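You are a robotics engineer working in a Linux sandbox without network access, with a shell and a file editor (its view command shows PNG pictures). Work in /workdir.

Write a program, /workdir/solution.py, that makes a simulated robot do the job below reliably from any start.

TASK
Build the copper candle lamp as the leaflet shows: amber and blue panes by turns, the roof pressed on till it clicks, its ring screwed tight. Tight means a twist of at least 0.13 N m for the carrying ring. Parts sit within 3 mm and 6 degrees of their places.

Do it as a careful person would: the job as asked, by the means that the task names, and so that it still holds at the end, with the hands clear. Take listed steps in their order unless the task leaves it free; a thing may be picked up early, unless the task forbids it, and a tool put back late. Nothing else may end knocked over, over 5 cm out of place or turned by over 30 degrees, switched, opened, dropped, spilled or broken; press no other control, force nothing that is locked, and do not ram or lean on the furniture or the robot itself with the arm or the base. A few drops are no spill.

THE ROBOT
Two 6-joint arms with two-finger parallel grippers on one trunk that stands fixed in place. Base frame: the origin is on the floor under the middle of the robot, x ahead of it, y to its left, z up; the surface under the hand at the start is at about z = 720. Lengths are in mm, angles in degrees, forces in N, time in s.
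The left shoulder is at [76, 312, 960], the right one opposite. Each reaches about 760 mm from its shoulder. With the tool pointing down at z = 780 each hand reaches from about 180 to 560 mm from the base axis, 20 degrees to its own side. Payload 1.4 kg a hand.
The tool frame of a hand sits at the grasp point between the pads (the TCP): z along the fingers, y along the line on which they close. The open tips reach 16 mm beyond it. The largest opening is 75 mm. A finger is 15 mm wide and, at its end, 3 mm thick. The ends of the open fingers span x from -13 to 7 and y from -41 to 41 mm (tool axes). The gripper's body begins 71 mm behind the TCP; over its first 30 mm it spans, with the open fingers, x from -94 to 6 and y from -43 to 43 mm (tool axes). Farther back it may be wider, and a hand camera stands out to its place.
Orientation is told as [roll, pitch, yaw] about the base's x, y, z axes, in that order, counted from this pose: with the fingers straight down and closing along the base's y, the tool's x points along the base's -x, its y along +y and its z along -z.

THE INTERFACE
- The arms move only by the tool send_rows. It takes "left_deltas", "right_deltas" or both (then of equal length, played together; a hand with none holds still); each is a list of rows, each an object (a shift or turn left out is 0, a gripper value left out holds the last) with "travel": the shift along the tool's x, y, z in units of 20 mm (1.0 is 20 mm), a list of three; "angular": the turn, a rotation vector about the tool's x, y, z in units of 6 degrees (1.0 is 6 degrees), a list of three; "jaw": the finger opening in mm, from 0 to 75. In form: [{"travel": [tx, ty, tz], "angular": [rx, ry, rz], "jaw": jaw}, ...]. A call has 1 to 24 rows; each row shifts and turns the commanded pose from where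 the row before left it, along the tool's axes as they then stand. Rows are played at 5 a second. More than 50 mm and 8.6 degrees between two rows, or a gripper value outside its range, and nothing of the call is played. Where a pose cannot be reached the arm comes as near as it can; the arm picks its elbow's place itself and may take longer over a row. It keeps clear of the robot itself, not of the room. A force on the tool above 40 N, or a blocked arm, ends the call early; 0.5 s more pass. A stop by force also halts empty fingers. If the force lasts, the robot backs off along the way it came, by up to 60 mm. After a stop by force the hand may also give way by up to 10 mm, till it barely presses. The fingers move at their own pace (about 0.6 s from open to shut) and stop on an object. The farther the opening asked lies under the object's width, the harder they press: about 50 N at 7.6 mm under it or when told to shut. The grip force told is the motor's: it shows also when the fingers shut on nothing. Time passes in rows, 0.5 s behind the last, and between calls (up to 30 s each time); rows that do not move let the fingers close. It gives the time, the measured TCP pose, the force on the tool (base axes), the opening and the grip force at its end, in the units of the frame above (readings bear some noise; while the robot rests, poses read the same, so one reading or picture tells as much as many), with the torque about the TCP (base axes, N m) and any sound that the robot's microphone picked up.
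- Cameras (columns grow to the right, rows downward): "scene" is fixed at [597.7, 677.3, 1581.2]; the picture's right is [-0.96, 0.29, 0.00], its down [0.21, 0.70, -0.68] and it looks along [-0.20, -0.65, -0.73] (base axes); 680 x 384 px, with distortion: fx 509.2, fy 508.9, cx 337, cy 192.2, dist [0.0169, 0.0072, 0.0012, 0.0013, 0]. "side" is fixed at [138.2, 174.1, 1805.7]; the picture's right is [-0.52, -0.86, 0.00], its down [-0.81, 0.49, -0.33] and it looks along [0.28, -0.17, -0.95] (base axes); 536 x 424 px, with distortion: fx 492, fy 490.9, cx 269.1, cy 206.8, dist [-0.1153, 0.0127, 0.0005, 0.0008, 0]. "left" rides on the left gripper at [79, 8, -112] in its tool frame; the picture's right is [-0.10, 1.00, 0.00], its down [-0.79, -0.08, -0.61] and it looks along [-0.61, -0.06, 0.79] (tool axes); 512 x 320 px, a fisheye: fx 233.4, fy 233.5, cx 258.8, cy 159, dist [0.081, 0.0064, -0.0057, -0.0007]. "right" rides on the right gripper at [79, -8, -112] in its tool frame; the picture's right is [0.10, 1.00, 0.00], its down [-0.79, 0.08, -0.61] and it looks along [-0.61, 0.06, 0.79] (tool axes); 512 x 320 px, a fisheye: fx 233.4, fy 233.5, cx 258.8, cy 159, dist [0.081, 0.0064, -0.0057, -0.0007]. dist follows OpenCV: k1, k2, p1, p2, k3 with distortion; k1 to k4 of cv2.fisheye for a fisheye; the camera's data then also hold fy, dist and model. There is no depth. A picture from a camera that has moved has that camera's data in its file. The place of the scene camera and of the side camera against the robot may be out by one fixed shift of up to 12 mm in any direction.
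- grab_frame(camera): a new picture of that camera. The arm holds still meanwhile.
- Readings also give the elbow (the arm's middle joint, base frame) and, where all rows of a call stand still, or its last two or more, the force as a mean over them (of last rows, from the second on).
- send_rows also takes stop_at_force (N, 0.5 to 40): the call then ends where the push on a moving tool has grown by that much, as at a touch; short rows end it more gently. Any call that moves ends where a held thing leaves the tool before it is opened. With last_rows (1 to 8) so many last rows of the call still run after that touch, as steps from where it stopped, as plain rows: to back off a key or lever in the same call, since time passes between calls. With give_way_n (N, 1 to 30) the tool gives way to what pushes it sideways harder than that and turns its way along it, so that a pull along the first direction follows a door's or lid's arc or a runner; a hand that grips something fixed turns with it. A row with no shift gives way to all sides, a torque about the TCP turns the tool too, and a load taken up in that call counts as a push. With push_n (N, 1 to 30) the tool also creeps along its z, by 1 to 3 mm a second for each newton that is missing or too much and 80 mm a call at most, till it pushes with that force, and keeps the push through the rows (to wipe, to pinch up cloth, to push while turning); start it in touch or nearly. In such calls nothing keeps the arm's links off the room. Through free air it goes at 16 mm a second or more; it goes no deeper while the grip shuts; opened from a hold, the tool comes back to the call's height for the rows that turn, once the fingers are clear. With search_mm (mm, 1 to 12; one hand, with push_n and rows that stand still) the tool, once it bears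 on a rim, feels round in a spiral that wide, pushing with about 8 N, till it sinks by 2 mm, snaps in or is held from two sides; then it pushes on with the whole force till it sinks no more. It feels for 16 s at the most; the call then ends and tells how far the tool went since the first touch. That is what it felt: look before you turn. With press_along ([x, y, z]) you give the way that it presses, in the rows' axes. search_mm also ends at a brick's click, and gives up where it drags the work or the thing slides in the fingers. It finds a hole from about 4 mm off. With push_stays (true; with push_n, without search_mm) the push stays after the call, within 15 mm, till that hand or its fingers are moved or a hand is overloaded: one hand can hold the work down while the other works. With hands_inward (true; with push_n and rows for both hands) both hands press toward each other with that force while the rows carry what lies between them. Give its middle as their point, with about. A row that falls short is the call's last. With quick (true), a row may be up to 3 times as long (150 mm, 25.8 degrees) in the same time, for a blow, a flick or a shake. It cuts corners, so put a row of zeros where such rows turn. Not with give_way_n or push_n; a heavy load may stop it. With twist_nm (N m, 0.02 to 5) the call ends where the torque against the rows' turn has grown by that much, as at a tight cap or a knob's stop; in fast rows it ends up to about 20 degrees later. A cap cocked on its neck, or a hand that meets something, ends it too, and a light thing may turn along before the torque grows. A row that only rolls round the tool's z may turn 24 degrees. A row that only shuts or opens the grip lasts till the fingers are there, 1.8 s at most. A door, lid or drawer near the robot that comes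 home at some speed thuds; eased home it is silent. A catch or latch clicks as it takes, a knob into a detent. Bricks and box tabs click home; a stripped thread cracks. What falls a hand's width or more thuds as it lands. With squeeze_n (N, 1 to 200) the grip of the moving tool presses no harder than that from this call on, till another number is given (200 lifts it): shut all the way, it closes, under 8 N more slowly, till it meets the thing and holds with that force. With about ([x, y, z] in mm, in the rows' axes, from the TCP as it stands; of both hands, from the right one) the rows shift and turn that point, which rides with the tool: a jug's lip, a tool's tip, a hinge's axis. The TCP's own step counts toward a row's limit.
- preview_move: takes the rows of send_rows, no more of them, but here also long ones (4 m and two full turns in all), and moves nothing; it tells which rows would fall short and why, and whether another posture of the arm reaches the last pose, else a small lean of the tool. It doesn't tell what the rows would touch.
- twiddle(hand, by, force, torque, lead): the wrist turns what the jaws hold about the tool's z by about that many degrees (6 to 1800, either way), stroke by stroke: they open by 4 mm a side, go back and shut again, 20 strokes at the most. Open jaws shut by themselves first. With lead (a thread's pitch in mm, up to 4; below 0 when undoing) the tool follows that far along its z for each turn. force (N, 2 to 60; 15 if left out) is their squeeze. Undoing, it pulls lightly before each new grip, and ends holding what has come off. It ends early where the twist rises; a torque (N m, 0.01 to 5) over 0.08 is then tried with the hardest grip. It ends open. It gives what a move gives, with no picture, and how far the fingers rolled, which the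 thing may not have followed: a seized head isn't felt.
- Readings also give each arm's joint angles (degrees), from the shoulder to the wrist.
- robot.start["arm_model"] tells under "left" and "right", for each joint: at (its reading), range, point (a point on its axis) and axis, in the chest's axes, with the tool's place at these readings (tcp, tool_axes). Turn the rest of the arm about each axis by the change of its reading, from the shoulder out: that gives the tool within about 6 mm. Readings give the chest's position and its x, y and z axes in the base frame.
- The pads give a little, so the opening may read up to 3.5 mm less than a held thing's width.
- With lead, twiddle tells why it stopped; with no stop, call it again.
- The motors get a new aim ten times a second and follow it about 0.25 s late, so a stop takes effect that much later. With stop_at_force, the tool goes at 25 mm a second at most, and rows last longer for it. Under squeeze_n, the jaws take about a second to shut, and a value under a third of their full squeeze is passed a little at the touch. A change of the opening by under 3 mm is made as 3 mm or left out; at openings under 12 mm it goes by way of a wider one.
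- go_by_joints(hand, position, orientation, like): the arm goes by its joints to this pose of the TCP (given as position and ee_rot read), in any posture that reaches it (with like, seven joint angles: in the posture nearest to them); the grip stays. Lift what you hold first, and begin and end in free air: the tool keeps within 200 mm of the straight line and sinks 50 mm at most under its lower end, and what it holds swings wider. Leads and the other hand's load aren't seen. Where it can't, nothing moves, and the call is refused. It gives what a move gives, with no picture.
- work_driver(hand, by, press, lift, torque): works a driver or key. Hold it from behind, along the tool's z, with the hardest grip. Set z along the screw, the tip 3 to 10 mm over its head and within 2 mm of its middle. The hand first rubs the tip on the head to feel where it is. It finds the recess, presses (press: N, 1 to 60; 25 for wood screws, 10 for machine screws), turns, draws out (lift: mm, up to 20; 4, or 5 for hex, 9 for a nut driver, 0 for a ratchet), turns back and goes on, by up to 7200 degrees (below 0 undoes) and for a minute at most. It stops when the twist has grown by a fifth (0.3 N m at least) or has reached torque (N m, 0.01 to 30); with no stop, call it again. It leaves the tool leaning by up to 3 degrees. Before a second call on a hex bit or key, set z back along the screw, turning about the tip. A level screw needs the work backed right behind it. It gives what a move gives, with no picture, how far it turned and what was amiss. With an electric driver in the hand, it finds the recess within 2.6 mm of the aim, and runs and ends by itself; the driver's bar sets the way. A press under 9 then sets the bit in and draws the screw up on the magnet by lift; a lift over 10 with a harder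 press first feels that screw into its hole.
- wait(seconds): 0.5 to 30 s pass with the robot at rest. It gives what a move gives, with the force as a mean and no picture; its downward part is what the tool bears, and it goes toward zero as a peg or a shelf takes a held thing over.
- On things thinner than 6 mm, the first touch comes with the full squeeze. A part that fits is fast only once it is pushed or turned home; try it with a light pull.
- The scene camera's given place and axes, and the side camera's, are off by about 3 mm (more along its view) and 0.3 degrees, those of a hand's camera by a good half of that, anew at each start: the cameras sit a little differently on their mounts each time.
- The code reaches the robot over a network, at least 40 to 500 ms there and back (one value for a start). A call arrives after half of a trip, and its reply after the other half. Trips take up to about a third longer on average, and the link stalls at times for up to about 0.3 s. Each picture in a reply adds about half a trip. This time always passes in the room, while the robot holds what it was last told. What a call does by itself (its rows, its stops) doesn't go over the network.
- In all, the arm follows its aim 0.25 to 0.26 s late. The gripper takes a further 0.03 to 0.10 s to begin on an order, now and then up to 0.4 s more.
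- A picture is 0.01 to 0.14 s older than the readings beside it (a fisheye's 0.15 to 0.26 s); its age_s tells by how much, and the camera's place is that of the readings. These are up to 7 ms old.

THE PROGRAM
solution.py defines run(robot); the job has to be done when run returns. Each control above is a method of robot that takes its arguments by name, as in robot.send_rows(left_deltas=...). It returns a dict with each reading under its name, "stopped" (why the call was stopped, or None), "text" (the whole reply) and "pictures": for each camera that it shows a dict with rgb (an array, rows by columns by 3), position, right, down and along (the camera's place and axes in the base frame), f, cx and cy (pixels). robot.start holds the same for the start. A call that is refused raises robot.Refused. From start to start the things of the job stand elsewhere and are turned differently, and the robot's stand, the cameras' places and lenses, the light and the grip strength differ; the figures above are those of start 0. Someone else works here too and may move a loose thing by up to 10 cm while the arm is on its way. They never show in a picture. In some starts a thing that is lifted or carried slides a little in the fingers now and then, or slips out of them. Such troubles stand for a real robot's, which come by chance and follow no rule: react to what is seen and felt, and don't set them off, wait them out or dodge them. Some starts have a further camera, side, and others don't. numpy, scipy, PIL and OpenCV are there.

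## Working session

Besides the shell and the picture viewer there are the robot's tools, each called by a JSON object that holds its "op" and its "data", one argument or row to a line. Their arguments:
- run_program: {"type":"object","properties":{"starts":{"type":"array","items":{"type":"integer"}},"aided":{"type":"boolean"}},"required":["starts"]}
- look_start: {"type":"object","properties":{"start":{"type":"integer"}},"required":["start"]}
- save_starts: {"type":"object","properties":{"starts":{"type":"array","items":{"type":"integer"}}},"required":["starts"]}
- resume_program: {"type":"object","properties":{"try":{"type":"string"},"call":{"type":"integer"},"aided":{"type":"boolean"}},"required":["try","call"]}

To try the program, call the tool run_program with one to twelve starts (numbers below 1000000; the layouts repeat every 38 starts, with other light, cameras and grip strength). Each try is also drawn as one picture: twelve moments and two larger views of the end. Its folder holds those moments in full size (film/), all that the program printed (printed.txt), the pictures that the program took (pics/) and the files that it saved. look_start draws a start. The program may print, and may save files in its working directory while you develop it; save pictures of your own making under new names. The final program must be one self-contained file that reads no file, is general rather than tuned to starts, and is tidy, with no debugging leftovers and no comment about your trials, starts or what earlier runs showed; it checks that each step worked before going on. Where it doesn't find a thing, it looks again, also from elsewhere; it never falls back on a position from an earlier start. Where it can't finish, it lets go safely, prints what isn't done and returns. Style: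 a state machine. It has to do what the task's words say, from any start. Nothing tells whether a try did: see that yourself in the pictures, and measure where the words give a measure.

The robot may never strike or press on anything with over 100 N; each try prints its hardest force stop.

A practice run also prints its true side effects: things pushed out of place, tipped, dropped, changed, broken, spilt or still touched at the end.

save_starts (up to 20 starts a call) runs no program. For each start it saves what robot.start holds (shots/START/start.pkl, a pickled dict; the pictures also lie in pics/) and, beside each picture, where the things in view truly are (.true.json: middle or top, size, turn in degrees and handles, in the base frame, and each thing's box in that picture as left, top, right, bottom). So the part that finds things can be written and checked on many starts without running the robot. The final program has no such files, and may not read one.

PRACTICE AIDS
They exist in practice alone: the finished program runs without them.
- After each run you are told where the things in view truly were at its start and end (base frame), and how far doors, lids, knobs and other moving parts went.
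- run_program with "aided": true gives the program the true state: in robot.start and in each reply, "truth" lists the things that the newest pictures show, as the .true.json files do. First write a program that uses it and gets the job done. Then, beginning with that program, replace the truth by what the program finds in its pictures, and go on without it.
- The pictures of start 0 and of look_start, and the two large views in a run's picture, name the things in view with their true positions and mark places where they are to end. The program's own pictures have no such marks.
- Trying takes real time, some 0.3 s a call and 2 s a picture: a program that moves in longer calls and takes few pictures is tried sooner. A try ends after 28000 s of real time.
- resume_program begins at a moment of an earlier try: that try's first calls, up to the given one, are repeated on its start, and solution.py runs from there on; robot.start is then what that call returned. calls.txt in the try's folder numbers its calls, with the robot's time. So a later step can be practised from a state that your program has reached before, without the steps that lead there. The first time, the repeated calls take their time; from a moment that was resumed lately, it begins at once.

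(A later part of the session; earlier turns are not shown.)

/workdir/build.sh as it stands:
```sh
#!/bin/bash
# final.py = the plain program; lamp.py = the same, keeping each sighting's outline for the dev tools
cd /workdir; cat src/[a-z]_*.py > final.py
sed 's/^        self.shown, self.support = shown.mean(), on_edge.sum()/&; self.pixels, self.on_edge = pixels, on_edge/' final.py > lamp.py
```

{"op": "run_program", "data": {
  "starts": [18,19,20,21,22,23,24,25,26,27],
  "aided": true
}}

```text
start 18: the program ran to its end; ended at 976 s after 669 calls; force stops 0; side effects: none; picture: runs/080_start18/film.png
truly, at the start (base frame, mm): copper frame middle [498.0, 35.0, 780.0], turned 1.0 degrees; candle holder middle [389.0, -97.0, 743.0], turned 106.0 degrees; short candle middle [405.0, 244.0, 750.0], turned -30.0 degrees; amber pane middle [457.0, 265.0, 777.0], turned -90.0 degrees; blue pane middle [457.0, 179.0, 777.0], turned -90.0 degrees; amber pane middle [507.0, 179.0, 777.0], turned -90.0 degrees; blue pane middle [507.0, 265.0, 777.0], turned -90.0 degrees; amber pane middle [557.0, 265.0, 777.0], turned -90.0 degrees; blue pane middle [557.0, 179.0, 777.0], turned -90.0 degrees; copper roof middle [509.0, -261.0, 765.0], turned -83.0 degrees; carrying ring middle [351.0, -250.0, 728.0], turned -156.0 degrees; button peg middle [390.0, 490.0, 748.0], turned 180.0 degrees; button peg middle [440.0, 490.0, 748.0], turned 180.0 degrees; cedar rail middle [495.0, 490.0, 801.0], turned -90.0 degrees; rail rack middle [475.0, 490.0, 733.0], turned -90.0 degrees; drilled stile middle [340.0, 750.0, 738.0], turned -90.0 degrees
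truly, at the end (base frame, mm): copper frame middle [385.0, 59.0, 780.0], turned -24.0 degrees; candle holder middle [385.0, 59.0, 756.0], turned 99.0 degrees; short candle middle [385.0, 59.0, 791.0], turned -83.0 degrees; amber pane middle [353.0, 103.0, 789.0], turned -143.0 degrees; blue pane middle [406.0, 109.0, 789.0], turned 156.0 degrees; amber pane middle [439.0, 65.0, 789.0], turned -84.0 degrees; blue pane middle [331.0, 53.0, 789.0], turned -84.0 degrees; amber pane middle [363.0, 10.0, 789.0], turned 156.0 degrees; blue pane middle [417.0, 16.0, 789.0], turned -144.0 degrees; copper roof middle [385.0, 59.0, 877.0], turned -84.0 degrees; carrying ring middle [385.0, 59.0, 940.0], turned -24.0 degrees; button peg middle [390.0, 490.0, 748.0], turned 180.0 degrees; cedar rail middle [495.0, 490.0, 801.0], turned -90.0 degrees; button peg middle [440.0, 490.0, 748.0], turned 180.0 degrees; rail rack middle [475.0, 490.0, 733.0], turned -90.0 degrees; cedar rail middle [555.0, 490.0, 801.0], turned -90.0 degrees
drops 5 [669] The lamp is built.

start 19: the program ran to its end; ended at 1137 s after 773 calls; force stops 0; side effects: none; picture: runs/080_start19/film.png
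truly, at the start (base frame, mm): copper frame middle [567.0, -8.0, 780.0], turned 129.0 degrees; candle holder middle [425.0, -82.0, 743.0], turned -75.0 degrees; short candle middle [407.0, 198.0, 750.0], turned 17.0 degrees; amber pane middle [487.0, 281.0, 777.0], turned -57.0 degrees; blue pane middle [534.0, 208.0, 777.0], turned -57.0 degrees; amber pane middle [576.0, 236.0, 777.0], turned -57.0 degrees; blue pane middle [529.0, 308.0, 777.0], turned -57.0 degrees; amber pane middle [571.0, 335.0, 777.0], turned -57.0 degrees; blue pane middle [618.0, 263.0, 777.0], turned -57.0 degrees; copper roof middle [596.0, -257.0, 765.0], turned 96.0 degrees; carrying ring middle [420.0, -302.0, 728.0], turned -77.0 degrees; pane rack middle [552.0, 272.0, 732.0], turned -57.0 degrees; button peg middle [490.0, 540.0, 748.0], turned 180.0 degrees; button peg middle [540.0, 540.0, 748.0], turned 180.0 degrees; cedar rail middle [595.0, 540.0, 801.0], turned -90.0 degrees; rail rack middle [575.0, 540.0, 733.0], turned -90.0 degrees
truly, at the end (base frame, mm): copper frame middle [440.0, 65.0, 780.0], turned 106.0 degrees; candle holder middle [441.0, 65.0, 756.0], turned -75.0 degrees; short candle middle [441.0, 65.0, 791.0], turned -23.0 degrees; amber pane middle [453.0, 117.0, 789.0], turned 166.0 degrees; blue pane middle [427.0, 12.0, 789.0], turned -14.0 degrees; amber pane middle [388.0, 50.0, 789.0], turned 106.0 degrees; blue pane middle [401.0, 102.0, 789.0], turned -134.0 degrees; amber pane middle [479.0, 27.0, 789.0], turned -134.0 degrees; blue pane middle [492.0, 80.0, 789.0], turned -74.0 degrees; copper roof middle [440.0, 65.0, 877.0], turned 106.0 degrees; carrying ring middle [440.0, 65.0, 940.0], turned -24.0 degrees; button peg middle [490.0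, 540.0, 748.0], turned 180.0 degrees; button peg middle [540.0, 540.0, 748.0], turned 180.0 degrees; pane rack middle [552.0, 272.0, 732.0], turned -57.0 degrees; cedar rail middle [595.0, 540.0, 801.0], turned -90.0 degrees; rail rack middle [575.0, 540.0, 733.0], turned -90.0 degrees
drops 3 [773] The lamp is built.

start 20: the program ran to its end; ended at 1182 s after 794 calls; force stops 0; side effects: none; picture: runs/080_start20/film.png
truly, at the start (base frame, mm): copper frame middle [516.0, 0.0, 780.0], turned -86.0 degrees; candle holder middle [354.0, -42.0, 743.0], turned -175.0 degrees; short candle middle [407.0, -22.0, 750.0], turned 139.0 degrees; amber pane middle [406.0, 283.0, 777.0], turned -80.0 degrees; blue pane middle [422.0, 199.0, 777.0], turned -80.0 degrees; amber pane middle [471.0, 207.0, 777.0], turned -80.0 degrees; blue pane middle [456.0, 292.0, 777.0], turned -80.0 degrees; amber pane middle [505.0, 301.0, 777.0], turned -80.0 degrees; blue pane middle [520.0, 216.0, 777.0], turned -80.0 degrees; copper roof middle [617.0, -252.0, 765.0], turned -52.0 degrees; carrying ring middle [427.0, -260.0, 728.0], turned -138.0 degrees; button peg middle [440.0, 490.0, 748.0], turned 180.0 degrees; button peg middle [490.0, 490.0, 748.0], turned 180.0 degrees; cedar rail middle [545.0, 490.0, 801.0], turned -90.0 degrees; drilled stile middle [390.0, 750.0, 738.0], turned -90.0 degrees; rail rack middle [525.0, 490.0, 733.0], turned -90.0 degrees
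truly, at the end (base frame, mm): copper frame middle [395.0, 59.0, 780.0], turned -80.0 degrees; candle holder middle [396.0, 58.0, 756.0], turned -107.0 degrees; short candle middle [396.0, 58.0, 791.0], turned 119.0 degrees; amber pane middle [414.0, 109.0, 789.0], turned 160.0 degrees; blue pane middle [360.0, 100.0, 789.0], turned -140.0 degrees; amber pane middle [431.0, 18.0, 789.0], turned -140.0 degrees; blue pane middle [448.0, 69.0, 789.0], turned -80.0 degrees; amber pane middle [342.0, 50.0, 789.0], turned -80.0 degrees; blue pane middle [377.0, 8.0, 789.0], turned -20.0 degrees; copper roof middle [395.0, 59.0, 877.0], turned -20.0 degrees; carrying ring middle [395.0, 59.0, 940.0], turned -31.0 degrees; button peg middle [440.0, 490.0, 748.0], turned 180.0 degrees; button peg middle [490.0, 490.0, 748.0], turned 180.0 degrees; cedar rail middle [545.0, 490.0, 801.0], turned -90.0 degrees; pane rack middle [463.0, 250.0, 732.0], turned -80.0 degrees; rail rack middle [525.0, 490.0, 733.0], turned -90.0 degrees
drops 4 [794] The lamp is built.

start 21: the program ran to its end; ended at 681 s after 390 calls; force stops 0; side effects: none; picture: runs/080_start21/film.png
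truly, at the start (base frame, mm): copper frame middle [527.0, -32.0, 780.0], turned -95.0 degrees; candle holder middle [387.0, -136.0, 743.0], turned -72.0 degrees; short candle middle [401.0, 58.0, 750.0], turned 53.0 degrees; amber pane middle [478.0, 244.0, 777.0], turned -93.0 degrees; blue pane middle [474.0, 158.0, 777.0], turned -93.0 degrees; amber pane middle [524.0, 155.0, 777.0], turned -93.0 degrees; blue pane middle [528.0, 241.0, 777.0], turned -93.0 degrees; amber pane middle [578.0, 239.0, 777.0], turned -93.0 degrees; blue pane middle [574.0, 153.0, 777.0], turned -93.0 degrees; copper roof middle [561.0, -250.0, 765.0], turned -88.0 degrees; carrying ring middle [438.0, -254.0, 728.0], turned 16.0 degrees; button peg middle [440.0, 440.0, 748.0], turned 180.0 degrees; button peg middle [490.0, 440.0, 748.0], turned 180.0 degrees; cedar rail middle [545.0, 440.0, 801.0], turned -90.0 degrees; drilled stile middle [390.0, 700.0, 738.0], turned -90.0 degrees; rail rack middle [525.0, 440.0, 733.0], turned -90.0 degrees
truly, at the end (base frame, mm): copper frame middle [374.0, 42.0, 780.0], turned -70.0 degrees; candle holder middle [373.0, 42.0, 756.0], turned -24.0 degrees; short candle middle [373.0, 42.0, 791.0], turned 99.0 degrees; amber pane middle [383.0, 95.0, 789.0], turned 170.0 degrees; blue pane middle [474.0, 158.0, 777.0], turned -93.0 degrees; amber pane middle [415.0, 7.0, 789.0], turned -130.0 degrees; blue pane middle [525.0, 241.0, 777.0], turned -93.0 degrees; amber pane middle [548.0, 241.0, 787.0], turned -93.0 degrees; blue pane middle [574.0, 153.0, 777.0], turned -93.0 degrees; copper roof middle [561.0, -250.0, 765.0], turned -88.0 degrees; carrying ring middle [438.0, -254.0, 728.0], turned 16.0 degrees; button peg middle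 [440.0, 440.0, 748.0], turned 180.0 degrees; button peg middle [490.0, 440.0, 748.0], turned 180.0 degrees; cedar rail middle [545.0, 440.0, 801.0], turned -90.0 degrees; rail rack middle [525.0, 440.0, 733.0], turned -90.0 degrees; cedar rail middle [605.0, 440.0, 801.0], turned -90.0 degrees
drops 3 [390] Not done: the amber pane 1 is not put in; the blue pane 1 is not put in; t

start 22: the program ran to its end; ended at 1281 s after 851 calls; force stops 0; side effects: none; picture: runs/080_start22/film.png
truly, at the start (base frame, mm): copper frame middle [484.0, -9.0, 780.0], turned 63.0 degrees; candle holder middle [397.0, -363.0, 743.0], turned -129.0 degrees; short candle middle [344.0, 102.0, 750.0], turned -116.0 degrees; amber pane middle [445.0, 253.0, 777.0], turned -90.0 degrees; blue pane middle [444.0, 167.0, 777.0], turned -90.0 degrees; amber pane middle [494.0, 167.0, 777.0], turned -90.0 degrees; blue pane middle [495.0, 253.0, 777.0], turned -90.0 degrees; amber pane middle [545.0, 253.0, 777.0], turned -90.0 degrees; blue pane middle [544.0, 167.0, 777.0], turned -90.0 degrees; copper roof middle [501.0, -210.0, 765.0], turned -89.0 degrees; carrying ring middle [317.0, -238.0, 728.0], turned 142.0 degrees; button peg middle [390.0, 490.0, 748.0], turned 180.0 degrees; button peg middle [440.0, 490.0, 748.0], turned 180.0 degrees; cedar rail middle [495.0, 490.0, 801.0], turned -90.0 degrees; rail rack middle [475.0, 490.0, 733.0], turned -90.0 degrees; cedar rail middle [555.0, 490.0, 801.0], turned -90.0 degrees
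truly, at the end (base frame, mm): copper frame middle [374.0, 40.0, 780.0], turned 31.0 degrees; candle holder middle [374.0, 40.0, 756.0], turned -125.0 degrees; short candle middle [374.0, 39.0, 791.0], turned -135.0 degrees; amber pane middle [320.0, 39.0, 789.0], turned -89.0 degrees; blue pane middle [346.0, 86.0, 789.0], turned -149.0 degrees; amber pane middle [400.0, 87.0, 789.0], turned 151.0 degrees; blue pane middle [348.0, -7.0, 789.0], turned -29.0 degrees; amber pane middle [402.0, -6.0, 789.0], turned -149.0 degrees; blue pane middle [428.0, 40.0, 789.0], turned -89.0 degrees; copper roof middle [374.0, 40.0, 877.0], turned -29.0 degrees; carrying ring middle [374.0, 40.0, 940.0], turned 150.0 degrees; button peg middle [390.0, 490.0, 748.0], turned 180.0 degrees; cedar rail middle [495.0, 490.0, 801.0], turned -90.0 degrees; button peg middle [440.0, 490.0, 748.0], turned 180.0 degrees; rail rack middle [475.0, 490.0, 733.0], turned -90.0 degrees; cedar rail middle [555.0, 490.0, 801.0], turned -90.0 degrees
drops 7 [851] The lamp is built.

start 23: the program ran to its end; ended at 1155 s after 718 calls; force stops 0; side effects: none; picture: runs/080_start23/film.png
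truly, at the start (base frame, mm): copper frame middle [468.0, -20.0, 780.0], turned -178.0 degrees; candle holder middle [546.0, -158.0, 743.0], turned -4.0 degrees; short candle middle [347.0, -50.0, 750.0], turned 102.0 degrees; amber pane middle [390.0, 231.0, 777.0], turned -104.0 degrees; blue pane middle [369.0, 148.0, 777.0], turned -104.0 degrees; amber pane middle [417.0, 135.0, 777.0], turned -104.0 degrees; blue pane middle [438.0, 219.0, 777.0], turned -104.0 degrees; amber pane middle [487.0, 207.0, 777.0], turned -104.0 degrees; blue pane middle [466.0, 123.0, 777.0], turned -104.0 degrees; copper roof middle [512.0, -279.0, 765.0], turned -94.0 degrees; carrying ring middle [332.0, -152.0, 728.0], turned -100.0 degrees; pane rack middle [428.0, 177.0, 732.0], turned -104.0 degrees; button peg middle [390.0, 440.0, 748.0], turned 180.0 degrees; cedar rail middle [495.0, 440.0, 801.0], turned -90.0 degrees; button peg middle [440.0, 440.0, 748.0], turned 180.0 degrees; rail rack middle [475.0, 440.0, 733.0], turned -90.0 degrees
truly, at the end (base frame, mm): copper frame middle [330.0, 22.0, 780.0], turned 148.0 degrees; candle holder middle [330.0, 23.0, 756.0], turned -16.0 degrees; short candle middle [331.0, 23.0, 791.0], turned 96.0 degrees; amber pane middle [276.0, 23.0, 789.0], turned -92.0 degrees; blue pane middle [305.0, 69.0, 789.0], turned 28.0 degrees; amber pane middle [356.0, -26.0, 789.0], turned -152.0 degrees; blue pane middle [302.0, -24.0, 789.0], turned 148.0 degrees; amber pane middle [358.0, 68.0, 789.0], turned 148.0 degrees; blue pane middle [385.0, 21.0, 789.0], turned -92.0 degrees; copper roof middle [330.0, 22.0, 877.0], turned -32.0 degrees; carrying ring middle [330.0, 22.0, 940.0], turned -112.0 degrees; button peg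 middle [390.0, 440.0, 748.0], turned 180.0 degrees; cedar rail middle [495.0, 440.0, 801.0], turned -90.0 degrees; button peg middle [440.0, 440.0, 748.0], turned 180.0 degrees; rail rack middle [475.0, 440.0, 733.0], turned -90.0 degrees; cedar rail middle [555.0, 440.0, 801.0], turned -90.0 degrees
drops 4 [718] The lamp is built.

start 24: the program ran to its end; ended at 1334 s after 792 calls; force stops 0; side effects: none; picture: runs/080_start24/film.png
truly, at the start (base frame, mm): copper frame middle [421.0, -50.0, 780.0], turned -131.0 degrees; candle holder middle [488.0, -284.0, 743.0], turned 18.0 degrees; short candle middle [390.0, 109.0, 750.0], turned -58.0 degrees; amber pane middle [473.0, 227.0, 777.0], turned -95.0 degrees; blue pane middle [466.0, 141.0, 777.0], turned -95.0 degrees; amber pane middle [516.0, 137.0, 777.0], turned -95.0 degrees; blue pane middle [523.0, 223.0, 777.0], turned -95.0 degrees; amber pane middle [573.0, 219.0, 777.0], turned -95.0 degrees; blue pane middle [566.0, 133.0, 777.0], turned -95.0 degrees; copper roof middle [629.0, -280.0, 765.0], turned 88.0 degrees; carrying ring middle [493.0, -388.0, 728.0], turned -61.0 degrees; pane rack middle [519.0, 180.0, 732.0], turned -95.0 degrees; button peg middle [440.0, 440.0, 748.0], turned 180.0 degrees; button peg middle [490.0, 440.0, 748.0], turned 180.0 degrees; cedar rail middle [545.0, 440.0, 801.0], turned -90.0 degrees
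truly, at the end (base frame, mm): copper frame middle [383.0, 25.0, 780.0], turned -149.0 degrees; candle holder middle [382.0, 26.0, 756.0], turned 18.0 degrees; short candle middle [382.0, 26.0, 791.0], turned -116.0 degrees; amber pane middle [409.0, 73.0, 789.0], turned -29.0 degrees; blue pane middle [357.0, -22.0, 789.0], turned -29.0 degrees; amber pane middle [411.0, -21.0, 789.0], turned -149.0 degrees; blue pane middle [437.0, 27.0, 789.0], turned -89.0 degrees; amber pane middle [329.0, 24.0, 789.0], turned -89.0 degrees; blue pane middle [354.0, 71.0, 789.0], turned -149.0 degrees; copper roof middle [383.0, 25.0, 877.0], turned 91.0 degrees; carrying ring middle [383.0, 25.0, 940.0], turned -29.0 degrees; button peg middle [440.0, 440.0, 748.0], turned 180.0 degrees; button peg middle [490.0, 440.0, 748.0], turned 180.0 degrees; cedar rail middle [545.0, 440.0, 801.0], turned -90.0 degrees; rail rack middle [525.0, 440.0, 733.0], turned -90.0 degrees; cedar rail middle [605.0, 440.0, 801.0], turned -90.0 degrees
drops 5 [792] The lamp is built.

start 25: the program ran to its end; ended at 1111 s after 725 calls; force stops 0; side effects: none; picture: runs/080_start25/film.png
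truly, at the start (base frame, mm): copper frame middle [455.0, 48.0, 780.0], turned 24.0 degrees; candle holder middle [602.0, -49.0, 743.0], turned -127.0 degrees; short candle middle [299.0, 228.0, 750.0], turned -161.0 degrees; amber pane middle [420.0, 375.0, 777.0], turned -104.0 degrees; blue pane middle [400.0, 291.0, 777.0], turned -104.0 degrees; amber pane middle [449.0, 279.0, 777.0], turned -104.0 degrees; blue pane middle [469.0, 363.0, 777.0], turned -104.0 degrees; amber pane middle [518.0, 351.0, 777.0], turned -104.0 degrees; blue pane middle [497.0, 267.0, 777.0], turned -104.0 degrees; copper roof middle [544.0, -236.0, 765.0], turned 5.0 degrees; carrying ring middle [390.0, -175.0, 728.0], turned 1.0 degrees; button peg middle [390.0, 590.0, 748.0], turned 180.0 degrees; button peg middle [440.0, 590.0, 748.0], turned 180.0 degrees; cedar rail middle [495.0, 590.0, 801.0], turned -90.0 degrees; rail rack middle [475.0, 590.0, 733.0], turned -90.0 degrees; cedar rail middle [555.0, 590.0, 801.0], turned -90.0 degrees
truly, at the end (base frame, mm): copper frame middle [383.0, 80.0, 780.0], turned -19.0 degrees; candle holder middle [383.0, 80.0, 756.0], turned -164.0 degrees; short candle middle [383.0, 80.0, 791.0], turned -170.0 degrees; amber pane middle [330.0, 70.0, 789.0], turned -79.0 degrees; blue pane middle [348.0, 120.0, 789.0], turned -139.0 degrees; amber pane middle [401.0, 131.0, 789.0], turned 161.0 degrees; blue pane middle [437.0, 90.0, 789.0], turned -79.0 degrees; amber pane middle [419.0, 39.0, 789.0], turned -139.0 degrees; blue pane middle [366.0, 28.0, 789.0], turned -19.0 degrees; copper roof middle [383.0, 80.0, 877.0], turned 41.0 degrees; carrying ring middle [383.0, 80.0, 940.0], turned -19.0 degrees; pane rack middle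 [459.0, 321.0, 732.0], turned -104.0 degrees; button peg middle [390.0, 590.0, 748.0], turned 180.0 degrees; cedar rail middle [495.0, 590.0, 801.0], turned -90.0 degrees; button peg middle [440.0, 590.0, 748.0], turned 180.0 degrees; rail rack middle [475.0, 590.0, 733.0], turned -90.0 degrees
drops 5 [725] The lamp is built.

start 26: the program ran to its end; ended at 1170 s after 754 calls; force stops 0; side effects: none; picture: runs/080_start26/film.png
truly, at the start (base frame, mm): copper frame middle [506.0, 14.0, 780.0], turned -84.0 degrees; candle holder middle [321.0, -2.0, 743.0], turned -9.0 degrees; short candle middle [320.0, 118.0, 750.0], turned -141.0 degrees; amber pane middle [462.0, 277.0, 777.0], turned -109.0 degrees; blue pane middle [433.0, 196.0, 777.0], turned -109.0 degrees; amber pane middle [481.0, 179.0, 777.0], turned -109.0 degrees; blue pane middle [509.0, 260.0, 777.0], turned -109.0 degrees; amber pane middle [556.0, 244.0, 777.0], turned -109.0 degrees; blue pane middle [528.0, 163.0, 777.0], turned -109.0 degrees; copper roof middle [477.0, -313.0, 765.0], turned 157.0 degrees; carrying ring middle [484.0, -126.0, 728.0], turned 177.0 degrees; button peg middle [390.0, 490.0, 748.0], turned 180.0 degrees; drilled stile middle [340.0, 750.0, 738.0], turned -90.0 degrees; button peg middle [440.0, 490.0, 748.0], turned 180.0 degrees; cedar rail middle [495.0, 490.0, 801.0], turned -90.0 degrees; plain stile middle [415.0, 750.0, 738.0], turned -90.0 degrees
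truly, at the end (base frame, mm): copper frame middle [373.0, 64.0, 780.0], turned -83.0 degrees; candle holder middle [374.0, 65.0, 756.0], turned 146.0 degrees; short candle middle [374.0, 65.0, 791.0], turned -161.0 degrees; amber pane middle [352.0, 14.0, 789.0], turned 157.0 degrees; blue pane middle [319.0, 58.0, 789.0], turned -83.0 degrees; amber pane middle [427.0, 70.0, 789.0], turned -83.0 degrees; blue pane middle [406.0, 21.0, 789.0], turned -143.0 degrees; amber pane middle [341.0, 108.0, 789.0], turned -143.0 degrees; blue pane middle [395.0, 114.0, 789.0], turned 157.0 degrees; copper roof middle [373.0, 64.0, 877.0], turned -143.0 degrees; carrying ring middle [373.0, 64.0, 940.0], turned 157.0 degrees; button peg middle [390.0, 490.0, 748.0], turned 180.0 degrees; button peg middle [440.0, 490.0, 748.0], turned 180.0 degrees; cedar rail middle [495.0, 490.0, 801.0], turned -90.0 degrees; rail rack middle [475.0, 490.0, 733.0], turned -90.0 degrees; cedar rail middle [555.0, 490.0, 801.0], turned -90.0 degrees
drops 5 [754] The lamp is built.

start 27: the program ran to its end; ended at 1296 s after 745 calls; force stops 0; side effects: none; picture: runs/080_start27/film.png
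truly, at the start (base frame, mm): copper frame middle [486.0, 77.0, 780.0], turned 1.0 degrees; candle holder middle [390.0, -161.0, 743.0], turned 160.0 degrees; short candle middle [358.0, 219.0, 750.0], turned 76.0 degrees; amber pane middle [470.0, 321.0, 777.0], turned -89.0 degrees; blue pane middle [472.0, 235.0, 777.0], turned -89.0 degrees; amber pane middle [522.0, 236.0, 777.0], turned -89.0 degrees; blue pane middle [520.0, 322.0, 777.0], turned -89.0 degrees; amber pane middle [570.0, 323.0, 777.0], turned -89.0 degrees; blue pane middle [572.0, 237.0, 777.0], turned -89.0 degrees; copper roof middle [514.0, -211.0, 765.0], turned -95.0 degrees; carrying ring middle [452.0, -64.0, 728.0], turned -48.0 degrees; button peg middle [390.0, 540.0, 748.0], turned 180.0 degrees; button peg middle [440.0, 540.0, 748.0], turned 180.0 degrees; cedar rail middle [495.0, 540.0, 801.0], turned -90.0 degrees; rail rack middle [475.0, 540.0, 733.0], turned -90.0 degrees; drilled stile middle [340.0, 800.0, 738.0], turned -90.0 degrees
truly, at the end (base frame, mm): copper frame middle [400.0, 81.0, 780.0], turned -20.0 degrees; candle holder middle [400.0, 81.0, 756.0], turned 165.0 degrees; short candle middle [400.0, 81.0, 791.0], turned 31.0 degrees; amber pane middle [382.0, 30.0, 789.0], turned 160.0 degrees; blue pane middle [418.0, 132.0, 789.0], turned 160.0 degrees; amber pane middle [365.0, 123.0, 789.0], turned -140.0 degrees; blue pane middle [347.0, 72.0, 789.0], turned -80.0 degrees; amber pane middle [453.0, 91.0, 789.0], turned -80.0 degrees; blue pane middle [435.0, 40.0, 789.0], turned -140.0 degrees; copper roof middle [400.0, 81.0, 877.0], turned -20.0 degrees; carrying ring middle [400.0, 81.0, 940.0], turned -19.0 degrees; button peg middle [390.0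, 540.0, 748.0], turned 180.0 degrees; cedar rail middle [495.0, 540.0, 801.0], turned -90.0 degrees; button peg middle [440.0, 540.0, 748.0], turned 180.0 degrees; rail rack middle [475.0, 540.0, 733.0], turned -90.0 degrees; cedar rail middle [555.0, 540.0, 801.0], turned -90.0 degrees
drops 6 [745] The lamp is built.
```

```bash
cd /workdir; ./build.sh; cp final.py solution.py; cp final.py tmp/final_081.py; wc -l final.py; grep -E "STATE|Setback|DROP|FOUND|Not done" runs/080_start21/log.txt | tail -40 | cut -c1-220
```

```text
2260 final.py
[228] STATE put_in ['amber pane 1'] amber pane 2 left 0.00 meet=False spot=None t=402
[243] STATE choose ['amber pane 1'] amber pane 2 left 0.00 meet=False spot=None t=422
[243] STATE pick ['amber pane 1'] amber pane 3 left 0.00 meet=False spot=None t=422
[251] DROP amber pane 3 2
[254] Setback: the amber pane 3 has slipped out of the fingers
[254] STATE recover ['amber pane 1'] amber pane 3 left 0.00 meet=False spot=None t=438
[265] FOUND amber pane 3 [463.4 255.4 728.9 yaw -179.9 tilt 0.4] parent True
[265] STATE choose ['amber pane 1'] amber pane 3 left 0.00 meet=False spot=None t=456
[265] STATE pick ['amber pane 1'] amber pane 3 left 0.00 meet=False spot=None t=456
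[275] STATE put_in ['amber pane 1'] amber pane 3 left 0.00 meet=False spot=None t=472
[290] STATE choose ['amber pane 1'] amber pane 3 left 0.00 meet=False spot=None t=497
[290] Setback: no hand can put the amber pane 1 in
[290] STATE recover ['amber pane 1'] none t=497
[300] FOUND amber pane 1 [561.6 254.6 747.7 yaw 178.4 tilt 33.1] parent False
[300] STATE choose ['amber pane 1'] none t=516
[300] STATE pick ['amber pane 1'] amber pane 1 left 0.00 meet=True spot=None t=516
[316] Setback: the amber pane 1 is not where it was
[316] STATE recover ['amber pane 1'] amber pane 1 left 0.00 meet=True spot=None t=533
[336] FOUND amber pane 1 [565.1 264.3 731.0 yaw 176.9 tilt 28.9] parent False
[336] STATE choose ['amber pane 1'] amber pane 1 left 0.00 meet=True spot=None t=575
[336] Setback: no hand can put the amber pane 1 in
[336] STATE recover ['amber pane 1'] none t=575
[347] FOUND amber pane 1 [567.1 263.6 731.2 yaw -2.2 tilt 30.0] parent False
[347] STATE choose ['amber pane 1'] none t=595
[347] Setback: no hand can put the amber pane 1 in
[347] STATE recover ['amber pane 1'] none t=595
[362] FOUND amber pane 1 [566.4 253.8 729.6 yaw -177.1 tilt 29.9] parent False
[362] STATE choose ['amber pane 1'] none t=622
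[362] Setback: no hand can put the amber pane 1 in
[362] STATE recover ['amber pane 1'] none t=622
[372] FOUND amber pane 1 [565.3 251.6 729.3 yaw 0.2 tilt 29.6] parent False
[372] STATE choose ['amber pane 1'] none t=640
[372] Setback: no hand can put the amber pane 1 in
[372] STATE recover ['amber pane 1'] none t=640
[386] FOUND amber pane 1 [563.5 257.2 734.2 yaw 179.7 tilt 29.7] parent False
[386] STATE choose ['amber pane 1'] none t=671
[386] Setback: no hand can put the amber pane 1 in
[386] STATE withdraw ['amber pane 1'] none t=671
[390] STATE report ['amber pane 1'] none t=680
[390] Not done: the amber pane 1 is not put in; the blue pane 1 is not put in; the blue pane 2 is not put in; the blue pane 3 is not put in; the roof is not put in; the ring is not put in; the ring is not screwed tight
```

```bash
cd /workdir; ls runs/080_start21; cat tmp/why2.py
```

```text
calls.txt
film
film.png
log.pkl
log.txt
pics
printed.txt
snap_choose118.pkl
snap_choose138.pkl
snap_choose151.pkl
snap_choose182.pkl
snap_choose196.pkl
snap_choose218.pkl
snap_choose243.pkl
snap_choose265.pkl
snap_choose290.pkl
snap_choose300.pkl
snap_choose336.pkl
snap_choose347.pkl
snap_choose362.pkl
snap_choose372.pkl
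snap_choose386.pkl
snap_choose43.pkl
snap_choose74.pkl
snap_choose96.pkl
snap_put_in164.pkl
snap_put_in228.pkl
snap_put_in275.pkl
snap_put_in58.pkl
snap_recover121.pkl
snap_recover141.pkl
snap_recover208.pkl
snap_recover254.pkl
snap_recover290.pkl
snap_recover316.pkl
snap_recover336.pkl
snap_recover347.pkl
snap_recover362.pkl
snap_recover372.pkl
snap_recover77.pkl
snap_recover99.pkl
solution.py
tiles.pkl
import sys; sys.path.insert(0,'/workdir')
from proxy import *
import proxy; proxy.LOG=sys.stdout
for path in sys.argv[1:]:
    j,_=restore('runs/'+path); t=time.time(); s=j.choose()  if False else None
    for k in range(8):
        p=j.planner.part(j.left); print(path,plantext(p),'back',round(j.room.back),'%.0fs'%(time.time()-t))
        if p.rating>=0.1 or not j.room.widen(10): break
```

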